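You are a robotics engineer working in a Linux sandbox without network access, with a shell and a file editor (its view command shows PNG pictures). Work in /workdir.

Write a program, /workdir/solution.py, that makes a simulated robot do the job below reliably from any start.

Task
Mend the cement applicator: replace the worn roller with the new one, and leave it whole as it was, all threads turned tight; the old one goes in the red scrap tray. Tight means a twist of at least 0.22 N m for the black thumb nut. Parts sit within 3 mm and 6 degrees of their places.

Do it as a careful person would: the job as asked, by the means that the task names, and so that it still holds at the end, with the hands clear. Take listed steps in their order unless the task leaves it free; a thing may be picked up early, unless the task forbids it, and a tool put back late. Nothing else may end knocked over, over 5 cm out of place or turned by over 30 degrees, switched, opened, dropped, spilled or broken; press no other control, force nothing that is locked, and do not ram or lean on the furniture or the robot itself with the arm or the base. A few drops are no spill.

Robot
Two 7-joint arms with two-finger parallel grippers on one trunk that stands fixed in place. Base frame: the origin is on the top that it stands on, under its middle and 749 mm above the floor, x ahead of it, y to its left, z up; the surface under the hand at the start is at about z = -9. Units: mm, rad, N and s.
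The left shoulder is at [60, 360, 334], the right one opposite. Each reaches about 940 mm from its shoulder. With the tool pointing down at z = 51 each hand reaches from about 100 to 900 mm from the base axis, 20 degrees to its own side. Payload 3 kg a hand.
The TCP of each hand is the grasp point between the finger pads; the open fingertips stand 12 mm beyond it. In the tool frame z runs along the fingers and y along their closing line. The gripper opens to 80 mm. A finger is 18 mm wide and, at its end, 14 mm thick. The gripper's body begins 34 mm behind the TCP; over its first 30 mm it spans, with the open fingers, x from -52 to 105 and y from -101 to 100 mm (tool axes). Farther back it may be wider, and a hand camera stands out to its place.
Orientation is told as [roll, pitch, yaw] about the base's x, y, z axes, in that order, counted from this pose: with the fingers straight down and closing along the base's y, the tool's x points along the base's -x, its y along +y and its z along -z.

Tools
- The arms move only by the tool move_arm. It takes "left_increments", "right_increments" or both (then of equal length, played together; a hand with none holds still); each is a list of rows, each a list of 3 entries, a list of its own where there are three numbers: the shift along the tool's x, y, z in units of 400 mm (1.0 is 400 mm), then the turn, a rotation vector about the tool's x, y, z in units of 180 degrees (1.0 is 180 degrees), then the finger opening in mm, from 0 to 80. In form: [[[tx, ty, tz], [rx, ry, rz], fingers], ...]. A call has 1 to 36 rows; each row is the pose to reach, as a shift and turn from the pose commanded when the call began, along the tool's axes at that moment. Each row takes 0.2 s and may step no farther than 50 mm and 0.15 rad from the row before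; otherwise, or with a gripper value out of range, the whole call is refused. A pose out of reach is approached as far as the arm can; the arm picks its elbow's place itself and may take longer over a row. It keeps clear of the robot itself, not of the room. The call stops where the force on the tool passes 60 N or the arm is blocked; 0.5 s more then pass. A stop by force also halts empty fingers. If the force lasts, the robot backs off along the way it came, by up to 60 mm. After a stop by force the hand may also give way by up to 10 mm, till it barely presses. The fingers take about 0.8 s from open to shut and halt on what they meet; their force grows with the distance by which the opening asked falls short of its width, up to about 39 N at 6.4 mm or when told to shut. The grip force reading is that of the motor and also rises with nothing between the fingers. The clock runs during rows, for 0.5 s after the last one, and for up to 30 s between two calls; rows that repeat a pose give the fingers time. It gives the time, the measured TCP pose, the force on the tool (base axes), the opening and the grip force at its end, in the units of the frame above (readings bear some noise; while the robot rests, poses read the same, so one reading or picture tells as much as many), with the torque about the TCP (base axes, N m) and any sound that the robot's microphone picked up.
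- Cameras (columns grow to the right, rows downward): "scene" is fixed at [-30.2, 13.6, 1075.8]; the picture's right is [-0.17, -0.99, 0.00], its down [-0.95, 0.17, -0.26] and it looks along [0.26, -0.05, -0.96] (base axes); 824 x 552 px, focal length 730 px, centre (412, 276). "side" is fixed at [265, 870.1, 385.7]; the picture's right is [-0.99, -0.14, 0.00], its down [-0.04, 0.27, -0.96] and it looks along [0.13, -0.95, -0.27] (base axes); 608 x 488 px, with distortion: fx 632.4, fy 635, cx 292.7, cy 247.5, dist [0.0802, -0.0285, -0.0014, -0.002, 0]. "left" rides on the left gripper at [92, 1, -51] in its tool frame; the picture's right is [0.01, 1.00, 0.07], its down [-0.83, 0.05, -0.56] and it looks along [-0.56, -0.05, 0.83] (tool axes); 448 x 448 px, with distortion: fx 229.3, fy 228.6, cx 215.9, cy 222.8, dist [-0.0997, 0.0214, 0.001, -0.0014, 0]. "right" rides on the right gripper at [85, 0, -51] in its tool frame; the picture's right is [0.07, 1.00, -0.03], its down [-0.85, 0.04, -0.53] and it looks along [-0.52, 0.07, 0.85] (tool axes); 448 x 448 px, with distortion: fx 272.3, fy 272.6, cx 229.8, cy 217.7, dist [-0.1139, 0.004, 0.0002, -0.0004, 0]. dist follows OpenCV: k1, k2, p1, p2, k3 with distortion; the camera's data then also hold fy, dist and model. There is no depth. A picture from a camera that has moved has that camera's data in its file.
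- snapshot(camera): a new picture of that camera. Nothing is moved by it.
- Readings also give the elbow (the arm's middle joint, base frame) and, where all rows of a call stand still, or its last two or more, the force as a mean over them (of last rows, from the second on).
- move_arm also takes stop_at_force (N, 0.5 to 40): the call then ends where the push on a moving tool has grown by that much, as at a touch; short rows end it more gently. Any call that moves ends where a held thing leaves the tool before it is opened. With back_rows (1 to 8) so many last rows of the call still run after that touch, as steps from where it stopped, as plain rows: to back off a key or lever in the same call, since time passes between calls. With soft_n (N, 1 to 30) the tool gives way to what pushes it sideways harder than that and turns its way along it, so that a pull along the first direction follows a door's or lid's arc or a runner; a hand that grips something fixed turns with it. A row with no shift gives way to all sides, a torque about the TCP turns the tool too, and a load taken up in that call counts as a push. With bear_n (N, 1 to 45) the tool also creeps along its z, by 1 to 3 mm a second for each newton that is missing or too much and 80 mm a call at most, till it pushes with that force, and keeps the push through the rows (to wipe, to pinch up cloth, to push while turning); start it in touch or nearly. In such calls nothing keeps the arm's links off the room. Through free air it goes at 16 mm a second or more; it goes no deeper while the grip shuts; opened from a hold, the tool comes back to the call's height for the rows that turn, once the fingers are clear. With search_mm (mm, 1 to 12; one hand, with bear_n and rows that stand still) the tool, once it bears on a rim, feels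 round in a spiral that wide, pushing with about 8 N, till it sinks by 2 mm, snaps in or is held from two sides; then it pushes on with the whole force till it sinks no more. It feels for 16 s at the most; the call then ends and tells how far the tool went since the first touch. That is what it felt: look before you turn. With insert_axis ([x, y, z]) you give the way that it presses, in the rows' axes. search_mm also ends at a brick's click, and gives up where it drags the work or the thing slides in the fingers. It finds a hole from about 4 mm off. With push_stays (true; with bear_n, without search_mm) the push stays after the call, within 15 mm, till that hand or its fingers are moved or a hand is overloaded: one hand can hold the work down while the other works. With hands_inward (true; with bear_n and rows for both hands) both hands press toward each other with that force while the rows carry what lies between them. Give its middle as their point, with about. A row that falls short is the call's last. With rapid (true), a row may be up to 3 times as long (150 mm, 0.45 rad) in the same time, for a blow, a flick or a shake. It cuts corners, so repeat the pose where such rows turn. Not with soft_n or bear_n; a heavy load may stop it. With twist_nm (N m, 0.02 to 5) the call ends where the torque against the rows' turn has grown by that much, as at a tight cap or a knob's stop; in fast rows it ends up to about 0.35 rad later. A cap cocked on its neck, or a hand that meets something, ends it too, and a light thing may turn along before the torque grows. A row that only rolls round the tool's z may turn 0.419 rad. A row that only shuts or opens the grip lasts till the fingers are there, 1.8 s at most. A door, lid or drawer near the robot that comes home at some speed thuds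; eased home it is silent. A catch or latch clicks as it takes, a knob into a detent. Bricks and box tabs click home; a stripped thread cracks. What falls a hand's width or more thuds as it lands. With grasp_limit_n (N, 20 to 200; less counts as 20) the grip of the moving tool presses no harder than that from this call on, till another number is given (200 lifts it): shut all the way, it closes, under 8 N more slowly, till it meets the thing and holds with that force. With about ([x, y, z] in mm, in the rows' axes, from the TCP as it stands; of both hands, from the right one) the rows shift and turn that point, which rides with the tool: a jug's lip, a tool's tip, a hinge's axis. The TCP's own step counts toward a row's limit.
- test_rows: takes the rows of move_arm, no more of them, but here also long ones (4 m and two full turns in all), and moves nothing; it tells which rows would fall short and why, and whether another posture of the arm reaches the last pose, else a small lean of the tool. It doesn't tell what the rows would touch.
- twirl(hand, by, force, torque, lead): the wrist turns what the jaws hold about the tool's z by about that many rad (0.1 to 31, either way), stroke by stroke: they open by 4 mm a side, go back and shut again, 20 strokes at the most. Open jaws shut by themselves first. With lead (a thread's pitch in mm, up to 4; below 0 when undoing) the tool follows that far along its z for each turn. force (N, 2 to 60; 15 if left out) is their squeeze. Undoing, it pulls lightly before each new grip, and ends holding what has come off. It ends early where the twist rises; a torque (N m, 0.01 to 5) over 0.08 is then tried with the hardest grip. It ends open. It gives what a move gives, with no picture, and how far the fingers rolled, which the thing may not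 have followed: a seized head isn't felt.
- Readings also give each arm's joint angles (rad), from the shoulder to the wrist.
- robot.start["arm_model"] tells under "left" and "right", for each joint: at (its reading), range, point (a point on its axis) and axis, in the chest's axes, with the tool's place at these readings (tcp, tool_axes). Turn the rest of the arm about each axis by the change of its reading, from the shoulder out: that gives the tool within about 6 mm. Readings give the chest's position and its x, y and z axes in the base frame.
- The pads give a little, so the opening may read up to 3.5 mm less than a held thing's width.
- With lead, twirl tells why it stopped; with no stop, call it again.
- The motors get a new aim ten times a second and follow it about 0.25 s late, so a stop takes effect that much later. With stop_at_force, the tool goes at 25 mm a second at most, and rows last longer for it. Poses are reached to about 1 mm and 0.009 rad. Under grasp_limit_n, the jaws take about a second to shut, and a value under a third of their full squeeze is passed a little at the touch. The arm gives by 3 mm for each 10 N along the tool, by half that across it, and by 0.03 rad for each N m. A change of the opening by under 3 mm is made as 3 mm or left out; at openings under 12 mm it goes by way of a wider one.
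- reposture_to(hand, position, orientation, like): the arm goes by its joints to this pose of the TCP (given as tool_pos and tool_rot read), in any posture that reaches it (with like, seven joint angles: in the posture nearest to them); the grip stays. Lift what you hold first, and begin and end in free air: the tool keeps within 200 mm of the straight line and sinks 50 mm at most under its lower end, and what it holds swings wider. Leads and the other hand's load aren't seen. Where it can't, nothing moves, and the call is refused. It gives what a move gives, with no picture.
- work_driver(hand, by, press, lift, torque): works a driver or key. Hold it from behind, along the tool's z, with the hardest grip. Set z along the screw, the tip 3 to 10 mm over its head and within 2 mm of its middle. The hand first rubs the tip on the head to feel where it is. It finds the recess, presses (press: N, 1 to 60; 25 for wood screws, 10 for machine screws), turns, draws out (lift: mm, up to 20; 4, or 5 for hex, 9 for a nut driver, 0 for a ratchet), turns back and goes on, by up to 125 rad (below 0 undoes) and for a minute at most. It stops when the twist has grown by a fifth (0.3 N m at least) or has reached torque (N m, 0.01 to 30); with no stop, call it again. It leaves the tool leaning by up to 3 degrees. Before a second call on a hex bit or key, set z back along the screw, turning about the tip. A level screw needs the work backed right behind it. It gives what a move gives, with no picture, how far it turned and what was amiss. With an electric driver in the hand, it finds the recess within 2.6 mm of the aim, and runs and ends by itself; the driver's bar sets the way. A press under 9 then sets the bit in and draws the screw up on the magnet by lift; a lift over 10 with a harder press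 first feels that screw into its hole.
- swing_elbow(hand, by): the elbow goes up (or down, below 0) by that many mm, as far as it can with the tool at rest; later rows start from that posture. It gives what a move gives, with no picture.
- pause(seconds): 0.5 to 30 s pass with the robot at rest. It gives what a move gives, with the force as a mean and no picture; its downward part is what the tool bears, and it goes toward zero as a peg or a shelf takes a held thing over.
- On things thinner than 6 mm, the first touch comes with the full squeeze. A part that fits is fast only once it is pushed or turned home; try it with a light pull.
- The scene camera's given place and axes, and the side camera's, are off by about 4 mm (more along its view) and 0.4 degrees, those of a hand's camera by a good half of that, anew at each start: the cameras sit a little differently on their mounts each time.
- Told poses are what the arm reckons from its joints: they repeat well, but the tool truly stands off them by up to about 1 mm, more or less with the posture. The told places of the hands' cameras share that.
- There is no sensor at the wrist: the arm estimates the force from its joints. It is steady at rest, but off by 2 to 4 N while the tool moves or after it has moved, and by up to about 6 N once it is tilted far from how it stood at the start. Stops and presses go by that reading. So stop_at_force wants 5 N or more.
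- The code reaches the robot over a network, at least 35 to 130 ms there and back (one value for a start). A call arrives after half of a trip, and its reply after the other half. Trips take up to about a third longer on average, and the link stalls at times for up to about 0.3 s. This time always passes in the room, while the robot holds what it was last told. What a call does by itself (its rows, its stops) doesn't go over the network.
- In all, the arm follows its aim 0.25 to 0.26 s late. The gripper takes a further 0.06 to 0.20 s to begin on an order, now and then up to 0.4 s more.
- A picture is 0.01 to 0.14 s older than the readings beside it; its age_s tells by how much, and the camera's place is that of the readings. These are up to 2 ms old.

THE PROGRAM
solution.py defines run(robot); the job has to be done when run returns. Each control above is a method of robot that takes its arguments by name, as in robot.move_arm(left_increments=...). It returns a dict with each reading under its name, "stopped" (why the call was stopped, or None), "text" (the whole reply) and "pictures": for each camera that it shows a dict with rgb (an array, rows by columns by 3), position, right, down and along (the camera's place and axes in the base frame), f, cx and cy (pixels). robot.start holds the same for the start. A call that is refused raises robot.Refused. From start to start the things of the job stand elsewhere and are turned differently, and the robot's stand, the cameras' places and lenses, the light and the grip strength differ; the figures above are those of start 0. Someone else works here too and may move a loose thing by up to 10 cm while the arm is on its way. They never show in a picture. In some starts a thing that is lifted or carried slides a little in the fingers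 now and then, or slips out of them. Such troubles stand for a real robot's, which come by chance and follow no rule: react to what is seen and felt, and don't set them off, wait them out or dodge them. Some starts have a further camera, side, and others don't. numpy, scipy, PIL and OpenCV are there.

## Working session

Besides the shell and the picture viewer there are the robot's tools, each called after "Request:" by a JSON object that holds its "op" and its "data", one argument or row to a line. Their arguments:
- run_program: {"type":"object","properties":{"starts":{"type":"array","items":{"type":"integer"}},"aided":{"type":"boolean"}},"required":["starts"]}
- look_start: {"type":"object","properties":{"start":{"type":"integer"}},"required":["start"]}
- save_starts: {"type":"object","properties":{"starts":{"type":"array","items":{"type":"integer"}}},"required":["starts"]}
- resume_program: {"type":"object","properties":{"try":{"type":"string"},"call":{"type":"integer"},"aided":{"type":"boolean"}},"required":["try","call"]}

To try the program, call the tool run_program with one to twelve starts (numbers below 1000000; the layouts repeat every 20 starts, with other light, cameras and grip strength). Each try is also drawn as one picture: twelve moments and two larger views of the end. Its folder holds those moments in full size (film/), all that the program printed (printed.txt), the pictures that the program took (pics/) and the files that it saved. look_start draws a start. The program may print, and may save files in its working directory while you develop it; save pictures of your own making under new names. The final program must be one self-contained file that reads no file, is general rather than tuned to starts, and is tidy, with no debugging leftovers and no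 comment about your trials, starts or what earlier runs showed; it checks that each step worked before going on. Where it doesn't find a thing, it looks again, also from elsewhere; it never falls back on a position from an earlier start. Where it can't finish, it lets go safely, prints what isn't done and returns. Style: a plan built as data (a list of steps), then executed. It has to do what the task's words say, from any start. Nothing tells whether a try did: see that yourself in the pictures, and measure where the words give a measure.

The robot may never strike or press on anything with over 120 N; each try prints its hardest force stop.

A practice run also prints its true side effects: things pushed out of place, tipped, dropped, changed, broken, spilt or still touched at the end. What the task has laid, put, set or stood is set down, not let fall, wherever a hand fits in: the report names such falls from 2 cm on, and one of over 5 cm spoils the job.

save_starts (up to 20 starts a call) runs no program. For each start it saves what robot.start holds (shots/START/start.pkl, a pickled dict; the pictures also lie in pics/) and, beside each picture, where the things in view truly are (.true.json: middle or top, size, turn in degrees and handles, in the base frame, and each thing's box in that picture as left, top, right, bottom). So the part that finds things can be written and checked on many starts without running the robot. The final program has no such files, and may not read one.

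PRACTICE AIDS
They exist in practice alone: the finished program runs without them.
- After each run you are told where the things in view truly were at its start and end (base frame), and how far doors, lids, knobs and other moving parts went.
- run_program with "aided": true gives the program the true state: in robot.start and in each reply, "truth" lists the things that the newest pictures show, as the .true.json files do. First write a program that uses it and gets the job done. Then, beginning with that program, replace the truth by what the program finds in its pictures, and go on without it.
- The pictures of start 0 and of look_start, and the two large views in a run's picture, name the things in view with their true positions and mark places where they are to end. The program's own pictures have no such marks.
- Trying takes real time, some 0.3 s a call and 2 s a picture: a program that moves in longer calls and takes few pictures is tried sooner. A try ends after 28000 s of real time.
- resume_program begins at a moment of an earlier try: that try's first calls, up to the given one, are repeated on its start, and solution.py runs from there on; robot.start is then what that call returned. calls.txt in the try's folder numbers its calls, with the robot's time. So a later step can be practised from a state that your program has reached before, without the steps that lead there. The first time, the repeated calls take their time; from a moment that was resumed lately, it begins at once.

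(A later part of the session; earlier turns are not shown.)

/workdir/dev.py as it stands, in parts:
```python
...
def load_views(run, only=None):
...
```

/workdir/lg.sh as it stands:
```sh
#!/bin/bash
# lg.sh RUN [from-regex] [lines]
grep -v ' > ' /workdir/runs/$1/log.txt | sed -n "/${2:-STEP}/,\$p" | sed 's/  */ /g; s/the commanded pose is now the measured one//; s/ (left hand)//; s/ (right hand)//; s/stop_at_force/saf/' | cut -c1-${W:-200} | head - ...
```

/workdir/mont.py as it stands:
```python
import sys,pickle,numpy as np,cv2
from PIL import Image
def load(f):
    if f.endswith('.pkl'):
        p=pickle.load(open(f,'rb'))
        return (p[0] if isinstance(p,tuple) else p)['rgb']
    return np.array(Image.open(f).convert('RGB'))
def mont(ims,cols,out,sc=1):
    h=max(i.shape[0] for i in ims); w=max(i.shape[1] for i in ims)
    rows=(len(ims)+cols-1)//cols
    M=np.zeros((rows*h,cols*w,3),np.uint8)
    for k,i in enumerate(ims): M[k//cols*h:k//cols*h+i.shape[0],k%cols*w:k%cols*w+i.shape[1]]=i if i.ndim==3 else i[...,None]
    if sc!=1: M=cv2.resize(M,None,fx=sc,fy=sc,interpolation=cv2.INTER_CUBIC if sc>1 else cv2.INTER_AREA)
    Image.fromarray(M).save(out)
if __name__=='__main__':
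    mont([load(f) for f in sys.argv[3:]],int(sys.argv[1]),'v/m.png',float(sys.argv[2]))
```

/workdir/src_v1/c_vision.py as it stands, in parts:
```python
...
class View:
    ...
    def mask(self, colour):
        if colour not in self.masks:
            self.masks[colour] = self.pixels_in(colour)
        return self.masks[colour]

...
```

```bash
cd /workdir && W=230 ./lg.sh 015_start1 " 1110.1" 60; cat > t_tray.py <<'E'
from dev import *
V=load_views('015_start1',[89,119,81])
ims=[]
for n,v in V.items():
    im=np.clip(v.rgb,0,255).astype(np.uint8); m=im.copy(); m[v.mask('red')]=(0,255,0)
    ims.append(np.vstack([im,m])); print(v.tint)
cv2.imwrite('v/m.png',np.hstack(ims)[...,::-1])
E
python3 t_tray.py
```

```text
 1110.1 c487 v135 < find_tray . ([ 305.69 -232.42 30.55] y96.3 zx0.0 zy0.0,[113.19 63.08])
 1127.0 c494 v138 < examine . [517.45 144.63 11.89] y39.0 zx0.3 zy-0.0 marks n89 max0.86 last0.84 TRUE [517.0, 144.0, 14.0] y-141.0 t53 err [ 0.45 0.63 -2.11]
 1127.0 c494 v138 < locate . 
 1127.0 c494 v138 < is_in_tray False 
 1138.0 c498 v140 < choose_spot . [545. 7.5 -9.45]
 1147.2 c504 v143 < examine . [517.46 144.52 12.19] y39.0 zx0.1 zy0.0 marks n87 max0.84 last0.81 TRUE [517.0, 144.0, 14.0] y-141.0 t53 err [ 0.46 0.52 -1.81]
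 1147.2 c504 v143 < locate . 
 1147.2 c505 v143 < best_pose (left,[482.65 116.36 16.07] y-141.0 zx8.5 zy0.0) tests 17
 1158.4 c507 v144 < confirm . [517.98 144.83 12.19] y38.9 zx0.1 zy0.0 marks n1 max0.77 last0.77 TRUE [517.0, 144.0, 14.0] y-141.0 t53 err [ 0.98 0.83 -1.81]
 1168.8 c515 v145 < confirm . [518.42 144.93 12.22] y39.0 zx0.1 zy0.0 marks n1 max0.74 last0.74 TRUE [517.0, 144.0, 14.0] y-141.0 t53 err [ 1.42 0.93 -1.78]
 1173.7 c518 v146 < measure_in_hand . [44.07 0.1 2.57] y-0.0 zx8.2 zy-0.0 w43.7 marks n1 max0.95 last0.95 TRUE [516.0, 144.0, 48.0] y-141.0 t53 err [ 1.08 0.87 -0.76]
 1173.7 c518 v146 < pick left 
 1173.7 c519 v146 < best_pose (left,[ 300.7 -188.73 20.78] y96.4 zx8.2 zy0.0) tests 18
 1181.2 c521 v147 < measure_in_hand . [43.55 -0.11 2.31] y0.0 zx8.1 zy-0.0 w43.7 marks n1 max0.95 last0.95 TRUE [305.0, -230.0, 87.0] y96.0 t53 err [ 0.1 -1.19 -0.53]
 1184.5 c525 v148 < measure_in_hand . [43.44 0.07 2.63] y0.1 zx8.3 zy-0.0 w43.7 marks n1 max0.93 last0.93 TRUE [306.0, -232.0, 72.0] y97.0 t54 err [-0.24 -0.17 -0.28]
 1184.5 c525 v148 < bring_over [ 305.69 -232.42 17.02] y-83.7 zx-0.0 zy-0.0 
 1184.5 c526 v149 < tray_is_below True 
 1194.4 c528 v149 # move_arm {'saf': 6.0} stopped in row 5: touch [300.9, -189.2, 20.8] [0.4, -1.3, -2.2] 43.7 j [ 1.12 0.04 -0.22]
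 1194.4 c528 v149 < lower 0.13 F[0.4, -1.3, -2.2] [ 300.9 -189.2 20.8] y96.6 zx8.3 zy-0.4
 1218.2 c538 v152 < examine . [ 307.48 -231.59 16.25] y96.8 zx0.0 zy0.0 marks n27 max0.73 last0.65 TRUE [307.0, -232.0, 17.0] y97.0 t56 err [ 0.48 0.41 -0.75]
 1218.2 c538 v152 < locate . 
 1218.2 c538 v152 < is_in_tray True 
 1218.2 c538 v152 STEP seat new roller cpu 58
 1232.8 c543 v154 < choose_spot . [555. 90. -9.45]
 1241.6 c549 v157 < examine . [220.65 269.27 12.53] y63.6 zx0.7 zy-0.0 marks n8 max0.94 last0.88 TRUE [220.0, 269.0, 14.0] y-116.0 t0 err [ 0.65 0.27 -1.47]
 1241.6 c549 v157 < locate . 
 1250.3 c566 v157 < best_pose (left,[223.53 267.74 19.83] y-116.4 zx-0.7 zy24.1) tests 34
 1258.8 c568 v158 < confirm . [220.12 268.83 12.52] y63.4 zx0.7 zy-0.0 marks n1 max0.81 last0.81 TRUE [220.0, 269.0, 14.0] y-116.0 t0 err [ 0.12 -0.17 -1.48]
 1266.6 c572 v158 # move_arm {'saf': 6.0} stopped in row 16: touch [223.9, 266.6, 20.0] [-0.2, -0.3, 1.8] 57.8 j [-0.2 0.55 1.91]
 1269.8 c576 v159 < confirm . [220.07 269.07 12.54] y63.5 zx0.7 zy-0.0 marks n1 max0.6 last0.6 TRUE [220.0, 269.0, 14.0] y-116.0 t0 err [ 0.07 0.07 -1.46]
 1272.4 c577 v159 # move_arm {} stopped in row 3: the force on the tool passed its limit at 60 N (the readings are from after the stop);  [223.2, 266.6, 19.7] [-1.4, -3.2, 16.8] 44.1 j [-0.19 0.54 1.91]
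 1273.9 c578 v159 # move_arm {'saf': 35} left hand out of reach, approached as far as the arm can: row 4 (row 4: the arm would meet the robot's body; short by 5.0 mm and 0.0 rad) [223.4, 266.6, 26.9] [-0.6, 0.2, -2.4] 43.9 j [-0.3
 1273.9 c578 v159 ! pick Trouble('the new roller does not come up')
 1273.9 c578 v159 ! fetch Trouble('the new roller does not come up')
 1274.8 c579 v159 # move_arm {'saf': 25} left hand out of reach, approached as far as the arm can: row 1 (row 1: the arm would meet the robot's body; short by 3.0 mm and 0.0 rad) [223.3, 266.6, 27.6] [-0.6, 0.4, -2.7] 43.9 j [-0.3
 1274.8 c580 v159 < best_pose (left,[549.85 87.03 76.01] y30.0 zx51.6 zy0.0) tests 35
 1289.0 c583 v160 < measure_in_hand . [ 1.09 0.13 -7.6 ] y-0.2 zx-1.0 zy-0.0 w43.9 marks n1 max0.91 last0.91 TRUE [554.0, 89.0, 107.0] y30.0 t56 err [ 0.44 0.12 -1.58]
 1292.3 c587 v161 < measure_in_hand . [ 0.9 0.13 -7.63] y-0.2 zx-1.1 zy-0.0 w43.9 marks n1 max0.91 last0.91 TRUE [555.0, 90.0, 92.0] y31.0 t56 err [ 0.11 -0.37 -0.92]
 1292.3 c587 v161 < bring_over [555. 90. 70.41] y-150.0 zx-51.8 zy0.0 
 1296.8 c588 v161 # move_arm {'saf': 6.0} stopped in row 17: touch [550.5, 86.6, 74.8] [0.1, -1.0, -5.0] 43.9 j [-0.07 0.77 -0.63]
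 1296.8 c588 v161 < lower -1.13 F[0.1, -1.0, -5.0] [550.5 86.6 74.8] y30.2 zx50.6 zy0.3
 1311.8 c594 v163 < choose_spot . [525. 245. -9.45]
 1321.2 c600 v166 < examine . [601.41 115.81 13.15] y30.1 zx0.4 zy0.0 marks n10 max0.98 last0.95 TRUE [601.0, 116.0, 14.0] y30.0 t24 err [ 0.41 -0.19 -0.85]
 1321.2 c600 v166 < locate . 
 1321.2 c600 v166 ! best_pose Trouble('no pose of the hand for the new roller is clear and in reach')
 1321.2 c600 v166 ! pick Trouble('no pose of the hand for the new roller is clear and in reach')
 1321.2 c600 v166 ! fetch Trouble('no pose of the hand for the new roller is clear and in reach')
 1332.5 c604 v168 < choose_spot . [525. 245. -9.45]
 1339.2 c607 v169 # move_arm {} left hand out of reach, approached as far as the arm can: row 5 (row 5: the arm is stretched; short by 8.0 mm and 0.0 rad) [665.7, 59.1, 283.5] [0.2, 0.6, 0.7] 79.9 j [0.29 0.7 0.12]
 1341.7 c610 v171 < examine . [601.37 116.05 13.73] y30.0 zx-0.0 zy0.0 marks n12 max0.96 last0.9 TRUE [601.0, 116.0, 14.0] y30.0 t24 err [ 0.37 0.05 -0.27]
 1341.7 c610 v171 < locate . 
 1341.7 c610 v171 ! best_pose Trouble('no pose of the hand for the new roller is clear and in reach')
 1341.7 c610 v171 ! pick Trouble('no pose of the hand for the new roller is clear and in reach')
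 1341.7 c610 v171 ! fetch Trouble('no pose of the hand for the new roller is clear and in reach')
 1353.2 c614 v173 < choose_spot . [525. 245. -9.45]
 1359.9 c617 v174 # move_arm {} left hand out of reach, approached as far as the arm can: row 5 (row 5: the arm is stretched; short by 9.0 mm and 0.0 rad) [665.3, 60.4, 283.1] [-0.8, -0.1, -0.2] 79.9 j [0.28 0.68 0.13]
 1362.3 c620 v176 < examine . [601.56 116.05 13.11] y30.0 zx-0.2 zy0.0 marks n12 max0.94 last0.92 TRUE [601.0, 116.0, 14.0] y30.0 t24 err [ 0.56 0.05 -0.89]
 1362.3 c620 v176 < locate . 
 1362.3 c620 v176 ! best_pose Trouble('no pose of the hand for the new roller is clear and in reach')
 1362.3 c620 v176 ! pick Trouble('no pose of the hand for the new roller is clear and in reach')
[117.83 123.16 133.88]
[141.68 155.65 147.51]
[141.68 155.65 147.51]
```

View /workdir/v/m.png

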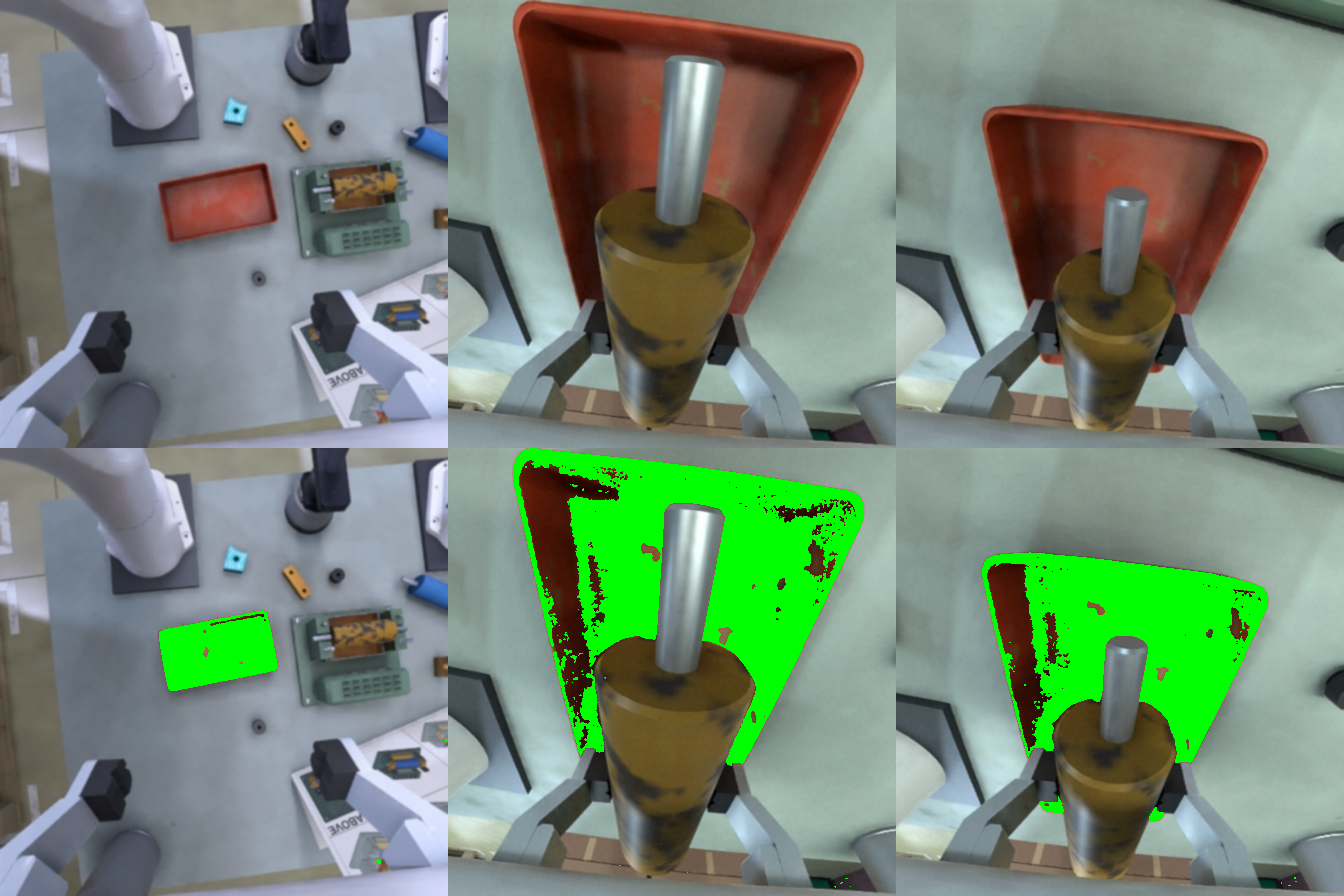

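```bash
cd /workdir && cut -c1-330 runs/015_start1/reach.txt | head -24; cat > t_tmp.py <<'E'
from dev import *
f=open('runs/015_start1/views.pkl','rb'); n=0; last=None
while True:
    try: d=pickle.load(f)
    except EOFError: break
    n+=1
    for t in d['truth'] or []:
        if 'leaf' in t['name']:
            s=(t.get('centre'),t.get('yaw'),t.get('tilt'))
            if s!=last: print(n,s,t.get('size')); last=s
E
python3 t_tmp.py; grep map_the runs/015_start1/log.txt; grep -n "met something" -B12 runs/015_start1/log.txt | cut -c1-220 | head -50
```

```text
551 right hand would fall short: row 17, 18, 19, 20 (row 17: the arm would meet the robot's body; short by 18.0 mm and 0.017 rad; no clear posture reaches the last pose from here; it does with the tool turned by [-0.175, 0.489, 0.0] rad about the base axes)
552 right hand would fall short: row 18, 19, 20 (row 18: the arm would meet the robot's body; short by 11.0 mm and 0.0 rad; no clear posture reaches the last pose from here; it does with the tool turned by [0.122, 0.227, 0.0] rad about the base axes)
553 right hand would fall short: row 17, 18, 19, 20 (row 17: the arm would meet the robot's body; short by 8.0 mm and 0.0 rad; no clear posture reaches the last pose from here; it does with the tool turned by [-0.175, 0.489, 0.0] rad about the base axes)
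554 right hand would fall short: row 18, 19, 20 (row 18: the arm would meet the robot's body; short by 8.0 mm and 0.0 rad; no clear posture reaches the last pose from here; it does with the tool turned by [0.122, 0.227, 0.035] rad about the base axes)
555 right hand would fall short: row 18, 19, 20, 21 (row 18: the arm would meet the robot's body; short by 19.0 mm and 0.017 rad; no clear posture reaches the last pose from here; it does with the tool turned by [-0.175, 0.489, 0.0] rad about the base axes)
556 right hand would fall short: row 18, 19, 20 (row 18: the arm would meet the robot's body; short by 11.0 mm and 0.0 rad; no clear posture reaches the last pose from here; it does with the tool turned by [-0.087, 0.244, 0.035] rad about the base axes)
557 right hand would fall short: row 17, 18, 19, 20 (row 17: the arm would meet the robot's body; short by 19.0 mm and 0.052 rad; no clear posture reaches the last pose from here; it does with the tool turned by [0.227, 0.471, 0.0] rad about the base axes)
558 right hand would fall short: row 17, 18, 19, 20 (row 17: the arm would meet the robot's body; short by 20.0 mm and 0.017 rad; no clear posture reaches the last pose from here; it does with the tool turned by [-0.175, 0.489, -0.052] rad about the base axes)
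559 right hand would fall short: row 18, 19, 20 (row 18: the arm would meet the robot's body; short by 6.0 mm and 0.0 rad; no clear posture reaches the last pose from here; it does with the tool turned by [-0.087, 0.244, 0.035] rad about the base axes)
560 right hand would fall short: row 17, 18, 19, 20 (row 17: the arm would meet the robot's body; short by 10.0 mm and 0.0 rad; no clear posture reaches the last pose from here; it does with the tool turned by [-0.175, 0.489, 0.052] rad about the base axes)
561 right hand would fall short: row 16, 17, 18, 19, 20 (row 16: the arm would meet the robot's body; short by 19.0 mm and 0.017 rad; no clear posture reaches the last pose from here; it does with the tool turned by [0.227, 0.471, 0.0] rad about the base axes)
562 right hand would fall short: row 17, 18, 19, 20 (row 17: the arm would meet the robot's body; short by 8.0 mm and 0.0 rad; no clear posture reaches the last pose from here; it does with the tool turned by [-0.175, 0.489, -0.052] rad about the base axes)
563 right hand would fall short: row 18, 19, 20 (row 18: the arm would meet the robot's body; short by 13.0 mm and 0.0 rad; no clear posture reaches the last pose from here; it does with the tool turned by [0.105, 0.227, -0.035] rad about the base axes)
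564 right hand would fall short: row 19 (row 19: the arm would meet the robot's body; short by 19.0 mm and 0.0 rad; no clear posture reaches the last pose from here; it does with the tool turned by [-0.087, 0.244, 0.035] rad about the base axes)
565 right hand would fall short: row 20 (row 20: the arm would meet the robot's body; short by 4.0 mm and 0.0 rad; no clear posture reaches the last pose from here; it does with the tool turned by [-0.07, 0.244, 0.052] rad about the base axes)
1 ([615.0, 121.0, 119.0], -73.0, 0) [404.0, 185.0, 255.0]
102 ([623.0, 132.0, 119.0], -75.0, 0) [404.0, 185.0, 255.0]
106 ([638.0, 141.0, 119.0], -73.0, 0) [404.0, 185.0, 255.0]
   47.4 c20 v9 > map_the_bench 
   72.7 c31 v14 < map_the_bench . [525.21 105.06  -8.84] y16.6 zx0.0 zy0.0 392
19-  158.6 c69 v30   < go_to_nut 2.24 [319.93 127.44  83.2 ] y1.9 zx0.0 zy0.0 marks n4 max0.96 last0.35 TRUE [320.0, 128.0, 84.0] y143.0 t0 err [-0.07 -0.56 -0.8 ]
20-  165.3 c70 v30   > go_to_nut left left nut -1 
21-  173.6 c75 v31   < go_to_nut 2.80 [319.93 127.44  83.76] y1.9 zx0.0 zy0.0 marks n4 max0.96 last0.17 TRUE [320.0, 128.0, 84.0] y23.0 t0 err [-0.07 -0.56 -0.24]
22-  180.3 c76 v31   # move_arm {'stop_at_force': 30}  [318.1, 126.6, 91.0] [-13.1, -0.3, 6.2] 29.5 j [0.72 0.02 1.3 ]
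23-  180.3 c76 v31   > go_to_nut left left nut -1 
24-  188.8 c81 v32   < go_to_nut 4.02 [319.93 127.44  84.98] y1.9 zx0.0 zy0.0 marks n4 max0.93 last0.21 TRUE [320.0, 128.0, 85.0] y-97.0 t0 err [-0.07 -0.56 -0.02]
25-  195.4 c82 v32   > go_to_nut left left nut -1 
26-  203.9 c87 v33   < go_to_nut 4.54 [319.93 127.44  85.5 ] y1.9 zx0.0 zy0.0 marks n4 max0.93 last0.21 TRUE [320.0, 128.0, 86.0] y145.0 t0 err [-0.07 -0.56 -0.5 ]
27-  210.6 c88 v33   > go_to_nut left left nut -1 
28-  218.9 c93 v34   < go_to_nut 5.77 [319.93 127.44  86.73] y1.9 zx0.0 zy0.0 marks n4 max0.94 last0.22 TRUE [320.0, 128.0, 87.0] y25.0 t0 err [-0.07 -0.56 -0.27]
29-  226.9 c95 v34   # move_arm {'stop_at_force': 8} stopped in row 4 (left hand): touch [318.4, 126.6, 94.6] [-2.3, -0.3, 0.6] 29.3 j [0.45 0.29 1.31]
30-  226.9 c95 v34   > go_to_nut left left nut -1 
31:  234.6 c100 v35   ! go_to_nut Trouble('the hand met something on its way to the left nut')
32:  234.6 c100 v35 ! spin_off Trouble('the hand met something on its way to the left nut')
--
67-  372.2 c155 v48   < go_to_nut 2.77 [325.31 -24.84  84.32] y2.1 zx0.0 zy0.0 marks n4 max0.83 last0.13 TRUE [325.0, -25.0, 84.0] y-88.0 t0 err [0.31 0.16 0.32]
68-  378.9 c156 v48   > go_to_nut right right nut -1 
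69-  386.7 c161 v49   < go_to_nut 3.42 [325.31 -24.84  84.97] y2.1 zx0.0 zy0.0 marks n4 max0.81 last0.19 TRUE [325.0, -25.0, 85.0] y152.0 t0 err [ 0.31  0.16 -0.03]
70-  393.4 c162 v49   > go_to_nut right right nut -1 
71-  402.2 c167 v50   < go_to_nut 4.36 [325.31 -24.84  85.91] y2.1 zx0.0 zy0.0 marks n4 max0.84 last0.16 TRUE [325.0, -25.0, 86.0] y32.0 t0 err [ 0.31  0.16 -0.09]
72-  408.9 c168 v50   > go_to_nut right right nut -1 
73-  418.3 c173 v51   < go_to_nut 5.40 [325.31 -24.84  86.95] y2.1 zx0.0 zy0.0 marks n4 max0.78 last0.14 TRUE [325.0, -25.0, 87.0] y-87.0 t0 err [ 0.31  0.16 -0.05]
74-  426.3 c175 v51   # move_arm {'stop_at_force': 8} stopped in row 3 (right hand): touch [324.6, -25.3, 93.8] [0.2, 1.5, -0.7] 28.1 j [-0.47  1.22 -2.16]
75-  426.3 c175 v51   > go_to_nut right right nut -1 
76-  434.4 c180 v52   < go_to_nut 5.91 [325.31 -24.84  87.45] y2.1 zx0.0 zy0.0 marks n4 max0.83 last0.17 TRUE [325.0, -25.0, 88.0] y153.0 t0 err [ 0.31  0.16 -0.55]
77-  442.1 c182 v52   # move_arm {'stop_at_force': 8} stopped in row 2 (right hand): touch [324.1, -25.8, 94.4] [-5.3, -5.6, 2.5] 29.5 j [-0.48  1.23 -2.16]
78-  442.1 c182 v52   > go_to_nut right right nut -1 
79:  450.5 c187 v53   ! go_to_nut Trouble('the hand met something on its way to the right nut')
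80:  450.5 c187 v53 ! spin_off Trouble('the hand met something on its way to the right nut')
```

```bash
cd /workdir && for r in 0 3; do W=220 ./lg.sh 015_start$r "STEP screw on right" 200 | grep -E "twist_nm': 0.[34]|torque|run_down|STEP|!" | head -14; done; for r in 4 5 10; do W=220 ./lg.sh 015_start$r "STEP screw on right" 200 | grep -E "twist_nm': 0.[34]|STEP|!" | head -14; done
```

```text
 1012.4 c498 v138 STEP screw on right nut cpu 51
 1197.9 c581 v156 # move_arm {'twist_nm': 0.2} stopped in row 30: the torque grew by the amount asked;  [358.1, -57.9, 85.7] [0.6, 2.2, 0.8] 27.0 j [0.7 0.08 1.13]
 1205.5 c586 v157 < run_down True 
 1253.0 c606 v160 # move_arm {'twist_nm': 0.2} stopped in row 17: the torque grew by the amount asked;  [357.6, -57.9, 84.7] [-1.3, 1.8, 0.9] 28.8 j [ 0.36 0.38 -0.55]
 1260.6 c611 v161 < run_down True 
 1263.8 c612 v161 # move_arm {'twist_nm': 0.42} stopped in row 10: the torque grew by the amount asked;  [358.0, -57.6, 84.6] [0.4, 0.9, -0.1] 27.0 j [-0. 0.7 -2.23]
 1267.0 c614 v161 STEP screw on left nut cpu 55
 1493.2 c712 v181 # move_arm {'twist_nm': 0.2} stopped in row 7: the torque grew by the amount asked;  [360.6, 90.7, 85.2] [1.3, 0.1, 0.6] 28.1 j [0.02 0.63 0.89]
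 1500.8 c717 v182 < run_down True 
 1501.8 c718 v182 # move_arm {'twist_nm': 0.42} stopped in row 3: the torque grew by the amount asked;  [359.7, 90.6, 85.3] [-1.1, 1.4, -0.2] 28.8 j [0.16 0.51 1.48]
 1505.0 c720 v182 STEP inspect cpu 59
 1516.0 c726 v185 STEP clear away cpu 59
 853.1 c416 v120 STEP screw on right nut cpu 46
 950.2 c463 v132 # move_arm {'twist_nm': 0.2} stopped in row 27: the torque grew by the amount asked;  [343.4, -49.9, 97.3] [-0.2, 3.1, -0.5] 29.3 j [ 1.03 -0.19 0.62]
 991.3 c481 v135 # move_arm {'twist_nm': 0.2} stopped in row 5: the torque grew by the amount asked;  [342.4, -49.9, 96.0] [0.4, 3.3, 0.2] 28.1 j [ 0.59 0.23 -2.36]
 1016.1 c493 v137 # move_arm {'twist_nm': 0.2} stopped in row 5: the torque grew by the amount asked;  [342.4, -49.9, 95.0] [1.9, 0.7, -1.8] 28.5 j [ 0.55 0.27 -2.39]
 1044.1 c505 v139 # move_arm {'twist_nm': 0.2} stopped in row 20: the torque grew by the amount asked;  [342.8, -49.7, 93.4] [1.7, 2.1, -1.8] 29.3 j [ 0.78 0.05 -0.27]
 1054.9 c511 v140 # move_arm {'twist_nm': 0.2} stopped in row 7: the torque grew by the amount asked;  [342.8, -50.1, 93.1] [1.7, 2.5, -0.8] 27.7 j [ 0.47 0.33 -1.97]
 1062.4 c516 v141 < run_down True 
 1111.8 c536 v144 # move_arm {'twist_nm': 0.2} stopped in row 29: the torque grew by the amount asked;  [342.7, -49.9, 92.4] [-2.9, -1.3, 7.2] 29.6 j [ 0.9 -0.06 1.07]
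 1120.0 c541 v145 < run_down True 
 1122.5 c542 v145 # move_arm {'twist_nm': 0.42} stopped in row 7: the torque grew by the amount asked;  [342.5, -50.1, 91.6] [1.2, 1.4, 1.0] 29.6 j [ 0.35 0.44 -2.52]
 1126.0 c544 v145 STEP screw on left nut cpu 50
 1219.9 c592 v157 # move_arm {'twist_nm': 0.2} stopped in row 18: the torque grew by the amount asked;  [359.5, 101.9, 97.3] [-0.4, -0.7, 0.7] 29.3 j [-1.38 2.17 -1.16]
 1245.2 c604 v159 # move_arm {'twist_nm': 0.2} stopped in row 4: the torque grew by the amount asked;  [359.3, 102.6, 96.3] [-0.8, -2.1, 1.8] 28.1 j [-1.05 1.92 0.34]
 1272.3 c616 v161 # move_arm {'twist_nm': 0.2} stopped in row 10: the torque grew by the amount asked;  [359.8, 102.0, 94.6] [0.6, -1.4, 0.9] 29.3 j [-1.17 2.01 -0.36]
 949.7 c451 v129 STEP screw on right nut cpu 47
 994.4 c477 v137 ! bring_over Trouble('the right nut slipped out of the fingers')
 994.4 c477 v137 ! start_nut Trouble('the right nut slipped out of the fingers')
 1246.3 c584 v161 # move_arm {'twist_nm': 0.42} stopped in row 4: the torque grew by the amount asked;  [347.3, -13.7, 88.6] [-2.0, -1.0, 0.1] 25.6 j [ 0.15 0.66 -2.45]
 1250.0 c586 v161 STEP screw on left nut cpu 58
 1490.8 c693 v183 # move_arm {'twist_nm': 0.42} stopped in row 3: the torque grew by the amount asked;  [361.7, 126.8, 89.0] [0.4, 1.9, 3.4] 27.2 j [0.08 0.53 1.34]
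 1494.3 c695 v183 STEP inspect cpu 62
 1505.5 c701 v186 STEP clear away cpu 63
 832.4 c402 v116 STEP screw on right nut cpu 44
 1017.5 c485 v134 # move_arm {'twist_nm': 0.42} stopped in row 3: the torque grew by the amount asked;  [361.3, -43.8, 92.0] [-1.6, 1.2, 0.8] 31.1 j [ 0.82 -0.01 -2.81]
 1021.0 c487 v134 STEP screw on left nut cpu 48
 1218.2 c572 v152 # move_arm {'twist_nm': 0.42} stopped in row 7: the torque grew by the amount asked;  [346.1, 116.4, 91.0] [-1.0, -1.9, -1.3] 29.4 j [0.13 0.54 1.2 ]
 1221.6 c574 v152 STEP inspect cpu 52
 1232.4 c580 v155 STEP clear away cpu 52
 969.5 c531 v129 STEP screw on right nut cpu 52
 1190.7 c634 v150 # move_arm {'twist_nm': 0.42} stopped in row 12: the torque grew by the amount asked;  [285.3, -64.2, 93.3] [-1.4, -1.2, 1.4] 27.5 j [ 0.29 0.6 -2.38]
 1194.1 c636 v150 STEP screw on left nut cpu 56
 1411.1 c726 v169 # move_arm {'twist_nm': 0.42} [298.1, 87.1, 92.5] [-4.3, 3.0, 15.4] 29.4 j [-0.12 0.93 0.02]
 1423.5 c732 v170 # move_arm {'twist_nm': 0.32} stopped in row 17: the torque grew by the amount asked;  [298.3, 86.9, 92.6] [2.8, -1.2, 0.7] 27.5 j [0. 0.82 0.76]
 1427.1 c734 v170 STEP inspect cpu 60
 1436.9 c740 v173 STEP clear away cpu 60
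```

```bash
cd /workdir && for r in 0 3 4 5 10; do echo "== $r"; cat runs/015_start$r/printed.txt; done; head -c 600 runs/015_start0/calls.txt; W=200 ./lg.sh 015_start4 "STEP scrap" 40
```

```text
== 0
take off left nut: the hand met something on its way to the left nut
seat left cap: the left cap is not where it was
screw on right nut: the right nut does not come tight
The applicator is mended, and the worn roller is in the scrap tray.
== 3
take off right cap: the right cap slipped out of the fingers
screw on right nut: the right nut does not come tight
The applicator is mended, and the worn roller is in the scrap tray.
== 4
scrap worn roller: the worn roller is not in the tray
screw on right nut: the right nut slipped out of the fingers
The applicator is mended, and the worn roller is in the scrap tray.
== 5
The applicator is mended, and the worn roller is in the scrap tray.
== 10
take off left nut: the left nut slipped out of the fingers
seat new roller: the hand met something on its way to the new roller
The applicator is mended, and the worn roller is in the scrap tray.
1 5.2 s move_arm
2 11.5 s move_arm
3 16.9 s move_arm
4 17.0 s snapshot
5 22.1 s move_arm
6 22.2 s snapshot
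7 26.4 s move_arm
8 26.4 s snapshot
9 28.8 s move_arm
10 28.9 s snapshot
11 31.9 s move_arm
12 32.0 s snapshot
13 36.0 s move_arm
14 36.0 s snapshot
15 38.2 s move_arm
16 38.3 s snapshot
17 41.5 s move_arm
18 41.5 s snapshot
19 44.3 s move_arm
20 44.4 s snapshot
21 53.1 s move_arm
22 55.3 s move_arm
23 55.4 s snapshot
24 58.2 s move_arm
25 58.2 s snapshot
26 61.4 s move_arm
27 61.5 s snapshot
28 66.3 s move_arm
29 66.3 s snapshot
30 68.9 s move_arm
31 69.0 s snapshot
32 73.2 s move_arm
33 624.8 c285 v76 STEP scrap worn roller cpu 23
 638.0 c290 v78 < find_tray . ([ 322.27 -232.31 38.14] y86.0 zx0.0 zy0.0,[129.15 64.63])
 644.2 c294 v80 < choose_spot . [ 497.5 -297.5 -1.86]
 644.2 c295 v80 < best_pose (right,[331.9 58.85 56.66] y-96.0 zx-0.0 zy0.0) tests 7
 653.1 c297 v81 < confirm . [332.01 59.31 52.66] y84.0 zx-0.0 zy-0.0 marks n1 max0.88 last0.88 TRUE [332.0, 59.0, 53.0] y-96.0 t0 err [ 0.01 0.31 -0.34]
 663.5 c305 v82 < confirm . [332.11 59.45 52.71] y83.9 zx-0.0 zy-0.0 marks n1 max0.89 last0.89 TRUE [332.0, 59.0, 53.0] y-96.0 t0 err [ 0.11 0.45 -0.29]
 668.2 c308 v83 < measure_in_hand . [-0.58 -0.02 -3.76] y-0.1 zx0.0 zy-0.0 w40.8 marks n1 max0.83 last0.83 TRUE [332.0, 59.0, 88.0] y-96.0 t0 err [-0.13 0.11 -0.25]
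 668.2 c308 v83 < pick right 
 668.2 c309 v83 < best_pose (right,[ 322.28 -231.73 26.66] y-93.9 zx0.0 zy0.0) tests 8
 673.1 c311 v84 < measure_in_hand . [-0.62 0.09 -3.38] y-0.1 zx0.3 zy-0.0 w40.8 marks n1 max0.87 last0.87 TRUE [322.0, -232.0, 92.0] y-94.0 t0 err [ 0.09 -0.32 0.62]
 676.6 c315 v85 < measure_in_hand . [-0.53 -0.05 -3.55] y-0.1 zx0.3 zy-0.0 w40.8 marks n1 max0.87 last0.87 TRUE [322.0, -233.0, 78.0] y-94.0 t0 err [ 0.02 0.57 -0.35]
 676.6 c315 v85 < bring_over [ 322.27 -232.31 22.9 ] y86.0 zx0.0 zy-0.0 
 676.6 c316 v86 < tray_is_below True 
 685.3 c317 v86 # move_arm {'saf': 6.0} stopped in row 36: touch [322.8, -231.5, 27.5] [-1.1, 1.4, -1.8] 40.8 j [-1.64 2.45 -2.11]
 685.3 c317 v86 < lower 1.05 F[-1.1, 1.4, -1.8] [ 322.8 -231.5 27.5] y-94.0 zx0.1 zy0.0
 695.6 c321 v86 # reposture_to {'hand': 'right'} [437.0, -173.9, 420.5] [-2.2, -0.1, 1.9] 79.6 j [ 0.44 0.02 -0.01]
 703.5 c327 v89 < examine . [354.11 66.47 29.39] y84.0 zx2.9 zy0.0 marks n27 max0.81 last0.8 TRUE [327.0, -232.0, 23.0] y-94.0 t11 err [ 27.11 298.47 6.39]
 703.5 c327 v89 < locate . 
 703.5 c327 v89 < is_in_tray False 
 711.2 c331 v91 < find_tray . ([ 321.92 -232.66 38.14] y85.7 zx0.0 zy0.0,[129.27 64.7 ])
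 728.0 c338 v94 < examine . [ 326.01 -233.98 21.3 ] y85.7 zx-0.7 zy0.0 marks n92 max0.78 last0.74 TRUE [327.0, -232.0, 23.0] y-94.0 t11 err [-0.99 -1.98 -1.7 ]
 728.0 c338 v94 < locate . 
 728.0 c338 v94 < is_in_tray True 
 728.0 c338 v94 STEP seat new roller cpu 33
 739.0 c342 v96 < choose_spot . [350. 517.5 -1.86]
 747.4 c348 v99 < examine . [235.92 291.68 18.79] y44.0 zx-0.2 zy-0.0 marks n8 max0.88 last0.8 TRUE [236.0, 292.0, 19.0] y44.0 t0 err [-0.08 -0.32 -0.21]
 747.4 c348 v99 < locate . 
 755.6 c350 v99 < best_pose (right,[236.34 291.25 22.75] y-136.0 zx0.2 zy8.6) tests 9
 762.7 c354 v101 < choose_spot . [ 497.5 -295. -1.86]
 770.4 c356 v102 < confirm . [236.36 291.69 18.77] y43.8 zx-0.2 zy-0.0 marks n1 max0.79 last0.79 TRUE [236.0, 292.0, 19.0] y44.0 t0 err [ 0.36 -0.31 -0.23]
 780.9 c364 v103 < confirm . [236.72 291.96 18.73] y43.9 zx-0.2 zy-0.0 marks n1 max0.82 last0.82 TRUE [236.0, 292.0, 19.0] y44.0 t0 err [ 0.72 -0.04 -0.27]
 785.7 c367 v104 < measure_in_hand . [ -0.16 0.18 -19.56] y0.1 zx-0.0 zy0.0 w38.0 marks n14 max0.78 last0.78 TRUE [234.0, 293.0, 39.0] y44.0 t11 err [ 0.08 0.43 -0.61]
 785.7 c367 v104 < pick right 
 785.7 c367 v104 < fetch right 
 785.7 c368 v104 < best_pose (right,[332.1 58.98 72.21] y-96.1 zx-0.0 zy-0.0) tests 10
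 790.4 c370 v105 < measure_in_hand . [ -0.36 0.13 -19.27] y0.1 zx-0.1 zy0.0 w38.0 marks n1 max0.91 last0.91 TRUE [333.0, 59.0, 109.0] y84.0 t20 err [ 0.15 -0.1 -0.07]
 792.8 c373 v106 < measure_in_hand . [ -0.31 0.35 -19.32] y0.0 zx-0.1 zy0.0 w38.0 marks n1 max0.89 last0.89 TRUE [332.0, 59.0, 94.0] y84.0 t20 err [ 0.01 0. -0.02]
 792.8 c373 v106 < bring_over [331.9 58.85 52.66] y84.0 zx0.0 zy-0.0 
 799.9 c374 v106 # move_arm {'saf': 6.0} stopped in row 32: touch [332.2, 59.5, 72.1] [-0.3, 1.2, -2.6] 38.0 j [ 0.38 0.55 -0.1 ]
 799.9 c374 v106 < lower 0.14 F[-0.3, 1.2, -2.6] [332.2 59.5 72.1] y-96.1 zx-0.1 zy-0.2
```

```bash
cd /workdir && W=220 ./lg.sh 015_start10 "STEP screw on left" 200 | tail -22;  W=220 ./lg.sh 015_start3 "STEP screw on right" 60 | tail -42 | cut -c1-190
```

```text
 1250.5 c669 v160 < lower -0.37 F[-1.3, -0.6, -0.7] [297.5 86.7 101. ] y-153.9 zx-0.5 zy-0.2
 1259.0 c671 v160 < start_nut left 
 1268.3 c677 v161 < go_to_nut 7.01 [298.48 87.44 93.27] y-4.8 zx0.0 zy0.0 marks n4 max0.93 last0.2 TRUE [298.0, 87.0, 93.0] y169.0 t0 err [0.48 0.44 0.27]
 1284.3 c683 v162 < go_to_nut 6.38 [298.48 87.44 92.63] y-4.8 zx0.0 zy0.0 marks n4 max0.94 last0.18 TRUE [298.0, 87.0, 92.0] y-56.0 t0 err [0.48 0.44 0.63]
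 1301.3 c689 v163 < go_to_nut 5.30 [298.48 87.44 91.56] y-4.8 zx0.0 zy0.0 marks n4 max0.92 last0.18 TRUE [298.0, 87.0, 91.0] y67.0 t0 err [0.48 0.44 0.56]
 1316.9 c695 v164 < go_to_nut 4.63 [298.48 87.44 90.89] y-4.8 zx0.0 zy0.0 marks n4 max0.91 last0.23 TRUE [298.0, 87.0, 91.0] y-174.0 t0 err [ 0.48 0.44 -0.11]
 1334.8 c701 v165 < go_to_nut 3.78 [298.48 87.44 90.04] y-4.8 zx0.0 zy0.0 marks n4 max0.91 last0.2 TRUE [298.0, 87.0, 90.0] y-57.0 t0 err [0.48 0.44 0.04]
 1352.9 c707 v166 < go_to_nut 2.55 [298.48 87.44 88.81] y-4.8 zx0.0 zy0.0 marks n4 max0.88 last0.22 TRUE [298.0, 87.0, 89.0] y67.0 t0 err [ 0.48 0.44 -0.19]
 1371.4 c713 v167 < go_to_nut 2.04 [298.48 87.44 88.29] y-4.8 zx0.0 zy0.0 marks n4 max0.9 last0.24 TRUE [298.0, 87.0, 88.0] y-174.0 t0 err [0.48 0.44 0.29]
 1386.0 c719 v168 < go_to_nut 1.18 [298.48 87.44 87.44] y-4.8 zx0.0 zy0.0 marks n4 max0.88 last0.2 TRUE [298.0, 87.0, 87.0] y-56.0 t0 err [0.48 0.44 0.44]
 1395.3 c720 v168 # move_arm {'twist_nm': 0.2} stopped in row 26: the torque grew by the amount asked;  [298.9, 87.2, 94.2] [4.0, -5.0, 0.3] 27.5 j [-0.58 1.31 -1.88]
 1403.4 c725 v169 < go_to_nut 0.60 [298.48 87.44 86.86] y-4.8 zx0.0 zy0.0 marks n4 max0.93 last0.21 TRUE [298.0, 87.0, 87.0] y116.0 t0 err [ 0.48 0.44 -0.14]
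 1403.4 c725 v169 < run_down True 
 1411.1 c726 v169 # move_arm {'twist_nm': 0.42} [298.1, 87.1, 92.5] [-4.3, 3.0, 15.4] 29.4 j [-0.12 0.93 0.02]
 1419.1 c731 v170 < go_to_nut 0.24 [298.48 87.44 86.5 ] y-4.8 zx0.0 zy0.0 marks n4 max0.86 last0.18 TRUE [298.0, 87.0, 86.0] y36.0 t0 err [0.48 0.44 0.5 ]
 1423.5 c732 v170 # move_arm {'twist_nm': 0.32} stopped in row 17: the torque grew by the amount asked;  [298.3, 86.9, 92.6] [2.8, -1.2, 0.7] 27.5 j [0. 0.82 0.76]
 1427.1 c734 v170 STEP inspect cpu 60
 1436.9 c740 v173 < check_seat . (0.00,0.00) marks n1 max0.95 last0.95 TRUE [268.0, 13.0, 55.0] y-95.0 t34 err [-0.11 0.93 0.24]
 1436.9 c740 v173 < check_seat . (0.00,0.00) marks n1 max0.89 last0.89 TRUE [275.0, 89.0, 70.0] y-95.0 t0 err [-0.72 0.49 -0.37]
 1436.9 c740 v173 < check_seat . (0.00,0.00) marks n1 max0.92 last0.92 TRUE [261.0, -62.0, 70.0] y-95.0 t0 err [ 0.5 0.38 -0.37]
 1436.9 c740 v173 STEP clear away cpu 60
 1443.3 c741 v173 END
 941.8 c462 v132 < go_to_nut 6.23 [342.69 -50.14 91.79] y-6.4 zx0.0 zy0.0 marks n4 max0.88 last0.2 TRUE [342.0, -50.0, 92.0] y158.0 t0 err [ 0.69 -0.14 -0.21]
 950.2 c463 v132 # move_arm {'twist_nm': 0.2} stopped in row 27: the torque grew by the amount asked;  [343.4, -49.9, 97.3] [-0.2, 3.1, -0.5] 29.3 j [ 1.03 -0.19 0.62]
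 958.0 c468 v133 < go_to_nut 5.77 [342.69 -50.14 91.33] y-6.4 zx0.0 zy0.0 marks n4 max0.87 last0.2 TRUE [342.0, -50.0, 91.0] y-46.0 t0 err [ 0.69 -0.14 0.33]
 972.7 c474 v134 < go_to_nut 4.74 [342.69 -50.14 90.3 ] y-6.4 zx0.0 zy0.0 marks n4 max0.89 last0.14 TRUE [342.0, -50.0, 90.0] y74.0 t0 err [ 0.69 -0.14 0.3 ]
 989.8 c480 v135 < go_to_nut 3.99 [342.69 -50.14 89.55] y-6.4 zx0.0 zy0.0 marks n4 max0.85 last0.19 TRUE [342.0, -50.0, 89.0] y-166.0 t0 err [ 0.69 -0.14 0.55]
 991.3 c481 v135 # move_arm {'twist_nm': 0.2} stopped in row 5: the torque grew by the amount asked;  [342.4, -49.9, 96.0] [0.4, 3.3, 0.2] 28.1 j [ 0.59 0.23 -2.36]
 999.1 c486 v136 < go_to_nut 3.84 [342.69 -50.14 89.4 ] y-6.4 zx0.0 zy0.0 marks n4 max0.86 last0.16 TRUE [342.0, -50.0, 89.0] y168.0 t0 err [ 0.69 -0.14 0.4 ]
 1014.7 c492 v137 < go_to_nut 2.84 [342.69 -50.14 88.41] y-6.4 zx0.0 zy0.0 marks n4 max0.85 last0.16 TRUE [342.0, -50.0, 88.0] y-73.0 t0 err [ 0.69 -0.14 0.41]
 1016.1 c493 v137 # move_arm {'twist_nm': 0.2} stopped in row 5: the torque grew by the amount asked;  [342.4, -49.9, 95.0] [1.9, 0.7, -1.8] 28.5 j [ 0.55 0.27 -2.39]
 1023.6 c498 v138 < go_to_nut 2.77 [342.69 -50.14 88.33] y-6.4 zx0.0 zy0.0 marks n4 max0.85 last0.15 TRUE [342.0, -50.0, 88.0] y-97.0 t0 err [ 0.69 -0.14 0.33]
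 1038.0 c504 v139 < go_to_nut 2.06 [342.69 -50.14 87.63] y-6.4 zx0.0 zy0.0 marks n4 max0.8 last0.1 TRUE [342.0, -50.0, 87.0] y23.0 t0 err [ 0.69 -0.14 0.63]
 1044.1 c505 v139 # move_arm {'twist_nm': 0.2} stopped in row 20: the torque grew by the amount asked;  [342.8, -49.7, 93.4] [1.7, 2.1, -1.8] 29.3 j [ 0.78 0.05 -0.27]
 1052.2 c510 v140 < go_to_nut 1.30 [342.69 -50.14 86.87] y-6.4 zx0.0 zy0.0 marks n4 max0.85 last0.16 TRUE [342.0, -50.0, 87.0] y-126.0 t0 err [ 0.69 -0.14 -0.13]
 1054.9 c511 v140 # move_arm {'twist_nm': 0.2} stopped in row 7: the torque grew by the amount asked;  [342.8, -50.1, 93.1] [1.7, 2.5, -0.8] 27.7 j [ 0.47 0.33 -1.97]
 1062.4 c516 v141 < go_to_nut 1.21 [342.69 -50.14 86.77] y-6.4 zx0.0 zy0.0 marks n4 max0.84 last0.25 TRUE [342.0, -50.0, 87.0] y-171.0 t0 err [ 0.69 -0.14 -0.23]
 1062.4 c516 v141 < run_down True 
 1077.7 c522 v142 < go_to_nut 0.91 [342.69 -50.14 86.47] y-6.4 zx0.0 zy0.0 marks n4 max0.87 last0.14 TRUE [342.0, -50.0, 86.0] y109.0 t0 err [ 0.69 -0.14 0.47]
 1093.4 c528 v143 < go_to_nut 0.75 [342.69 -50.14 86.31] y-6.4 zx0.0 zy0.0 marks n4 max0.85 last0.26 TRUE [342.0, -50.0, 86.0] y28.0 t0 err [ 0.69 -0.14 0.31]
 1105.1 c535 v144 < go_to_nut 0.55 [342.69 -50.14 86.11] y-6.4 zx0.0 zy0.0 marks n4 max0.94 last0.29 TRUE [342.0, -50.0, 86.0] y28.0 t0 err [ 0.69 -0.14 0.11]
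 1111.8 c536 v144 # move_arm {'twist_nm': 0.2} stopped in row 29: the torque grew by the amount asked;  [342.7, -49.9, 92.4] [-2.9, -1.3, 7.2] 29.6 j [ 0.9 -0.06 1.07]
 1120.0 c541 v145 < go_to_nut -0.20 [342.69 -50.14 85.37] y-6.4 zx0.0 zy0.0 marks n4 max0.84 last0.19 TRUE [342.0, -50.0, 85.0] y161.0 t0 err [ 0.69 -0.14 0.37]
 1120.0 c541 v145 < run_down True 
 1122.5 c542 v145 # move_arm {'twist_nm': 0.42} stopped in row 7: the torque grew by the amount asked;  [342.5, -50.1, 91.6] [1.2, 1.4, 1.0] 29.6 j [ 0.35 0.44 -2.52]
 1126.0 c544 v145 STEP screw on left nut cpu 50
 1142.3 c550 v147 < choose_spot . [480. 235. -5.41]
 1152.6 c556 v150 < examine . [172.44 47.84 4.4 ] y-29.6 zx0.0 zy0.0 marks n1 max0.94 last0.94 TRUE [172.0, 48.0, 4.0] y80.0 t0 err [ 0.44 -0.16 0.4 ]
 1152.6 c556 v150 < locate . 
 1152.6 c557 v150 < best_pose (left,[172.44 47.84 10.9 ] y151.3 zx-0.0 zy0.0) tests 17
 1158.4 c559 v151 < confirm . [172.01 48.03 4.4 ] y-30.1 zx0.0 zy0.0 marks n1 max0.98 last0.98 TRUE [172.0, 48.0, 4.0] y80.0 t0 err [0.01 0.03 0.4 ]
 1168.3 c567 v152 < confirm . [172.42 47.8 4.41] y-31.5 zx0.0 zy0.0 marks n1 max0.86 last0.86 TRUE [172.0, 48.0, 4.0] y80.0 t0 err [ 0.42 -0.2 0.41]
 1173.0 c570 v153 < measure_in_hand . [ 0.01 0.16 -6.82] y-2.6 zx-0.4 zy-0.0 w28.1 marks n1 max0.82 last0.82 TRUE [172.0, 49.0, 39.0] y81.0 t0 err [ 0.31 -0.44 -0.02]
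 1173.0 c570 v153 < pick left 
 1173.0 c570 v153 < fetch left 
 1173.0 c571 v153 < best_pose (left,[359.88 102.39 100.84] y-145.6 zx-0.4 zy0.0) tests 18
 1177.9 c573 v154 < measure_in_hand . [ 0.18 0.17 -7.18] y-2.6 zx-0.3 zy-0.0 w28.1 marks n1 max0.9 last0.9 TRUE [360.0, 103.0, 119.0] y144.0 t0 err [-0.01 0.25 -0.18]
 1181.0 c577 v155 < measure_in_hand . [ 0.56 -0.19 -7.41] y-2.6 zx-0.4 zy-0.0 w28.1 marks n1 max0.91 last0.91 TRUE [360.0, 102.0, 103.0] y144.0 t0 err [ 0.64 0.06 -0.11]
 1181.0 c577 v155 < bring_over [359.83 102.55 94.01] y31.7 zx0.0 zy0.0 
 1183.4 c578 v155 # move_arm {'saf': 6.0} stopped in row 8: touch [359.2, 102.6, 100.7] [-1.7, 0.0, 2.8] 28.1 j [-1.05 1.9 0.8 ]
 1183.4 c578 v155 < lower -0.72 F[-1.7, 0.0, 2.8] [359.2 102.6 100.7] y-145.8 zx0.1 zy0.1
 1192.0 c580 v155 < start_nut left 
 1200.4 c585 v156 < go_to_nut 7.23 [359.83 102.55 92.46] y-6.5 zx0.0 zy0.0 marks n4 max0.89 last0.15 TRUE [359.0, 103.0, 93.0] y-95.0 t0 err [ 0.83 -0.45 -0.54]
 1215.1 c591 v157 < go_to_nut 6.41 [359.83 102.55 91.64] y-6.5 zx0.0 zy0.0 marks n4 max0.91 last0.15 TRUE [359.0, 103.0, 92.0] y24.0 t0 err [ 0.83 -0.45 -0.36]
```

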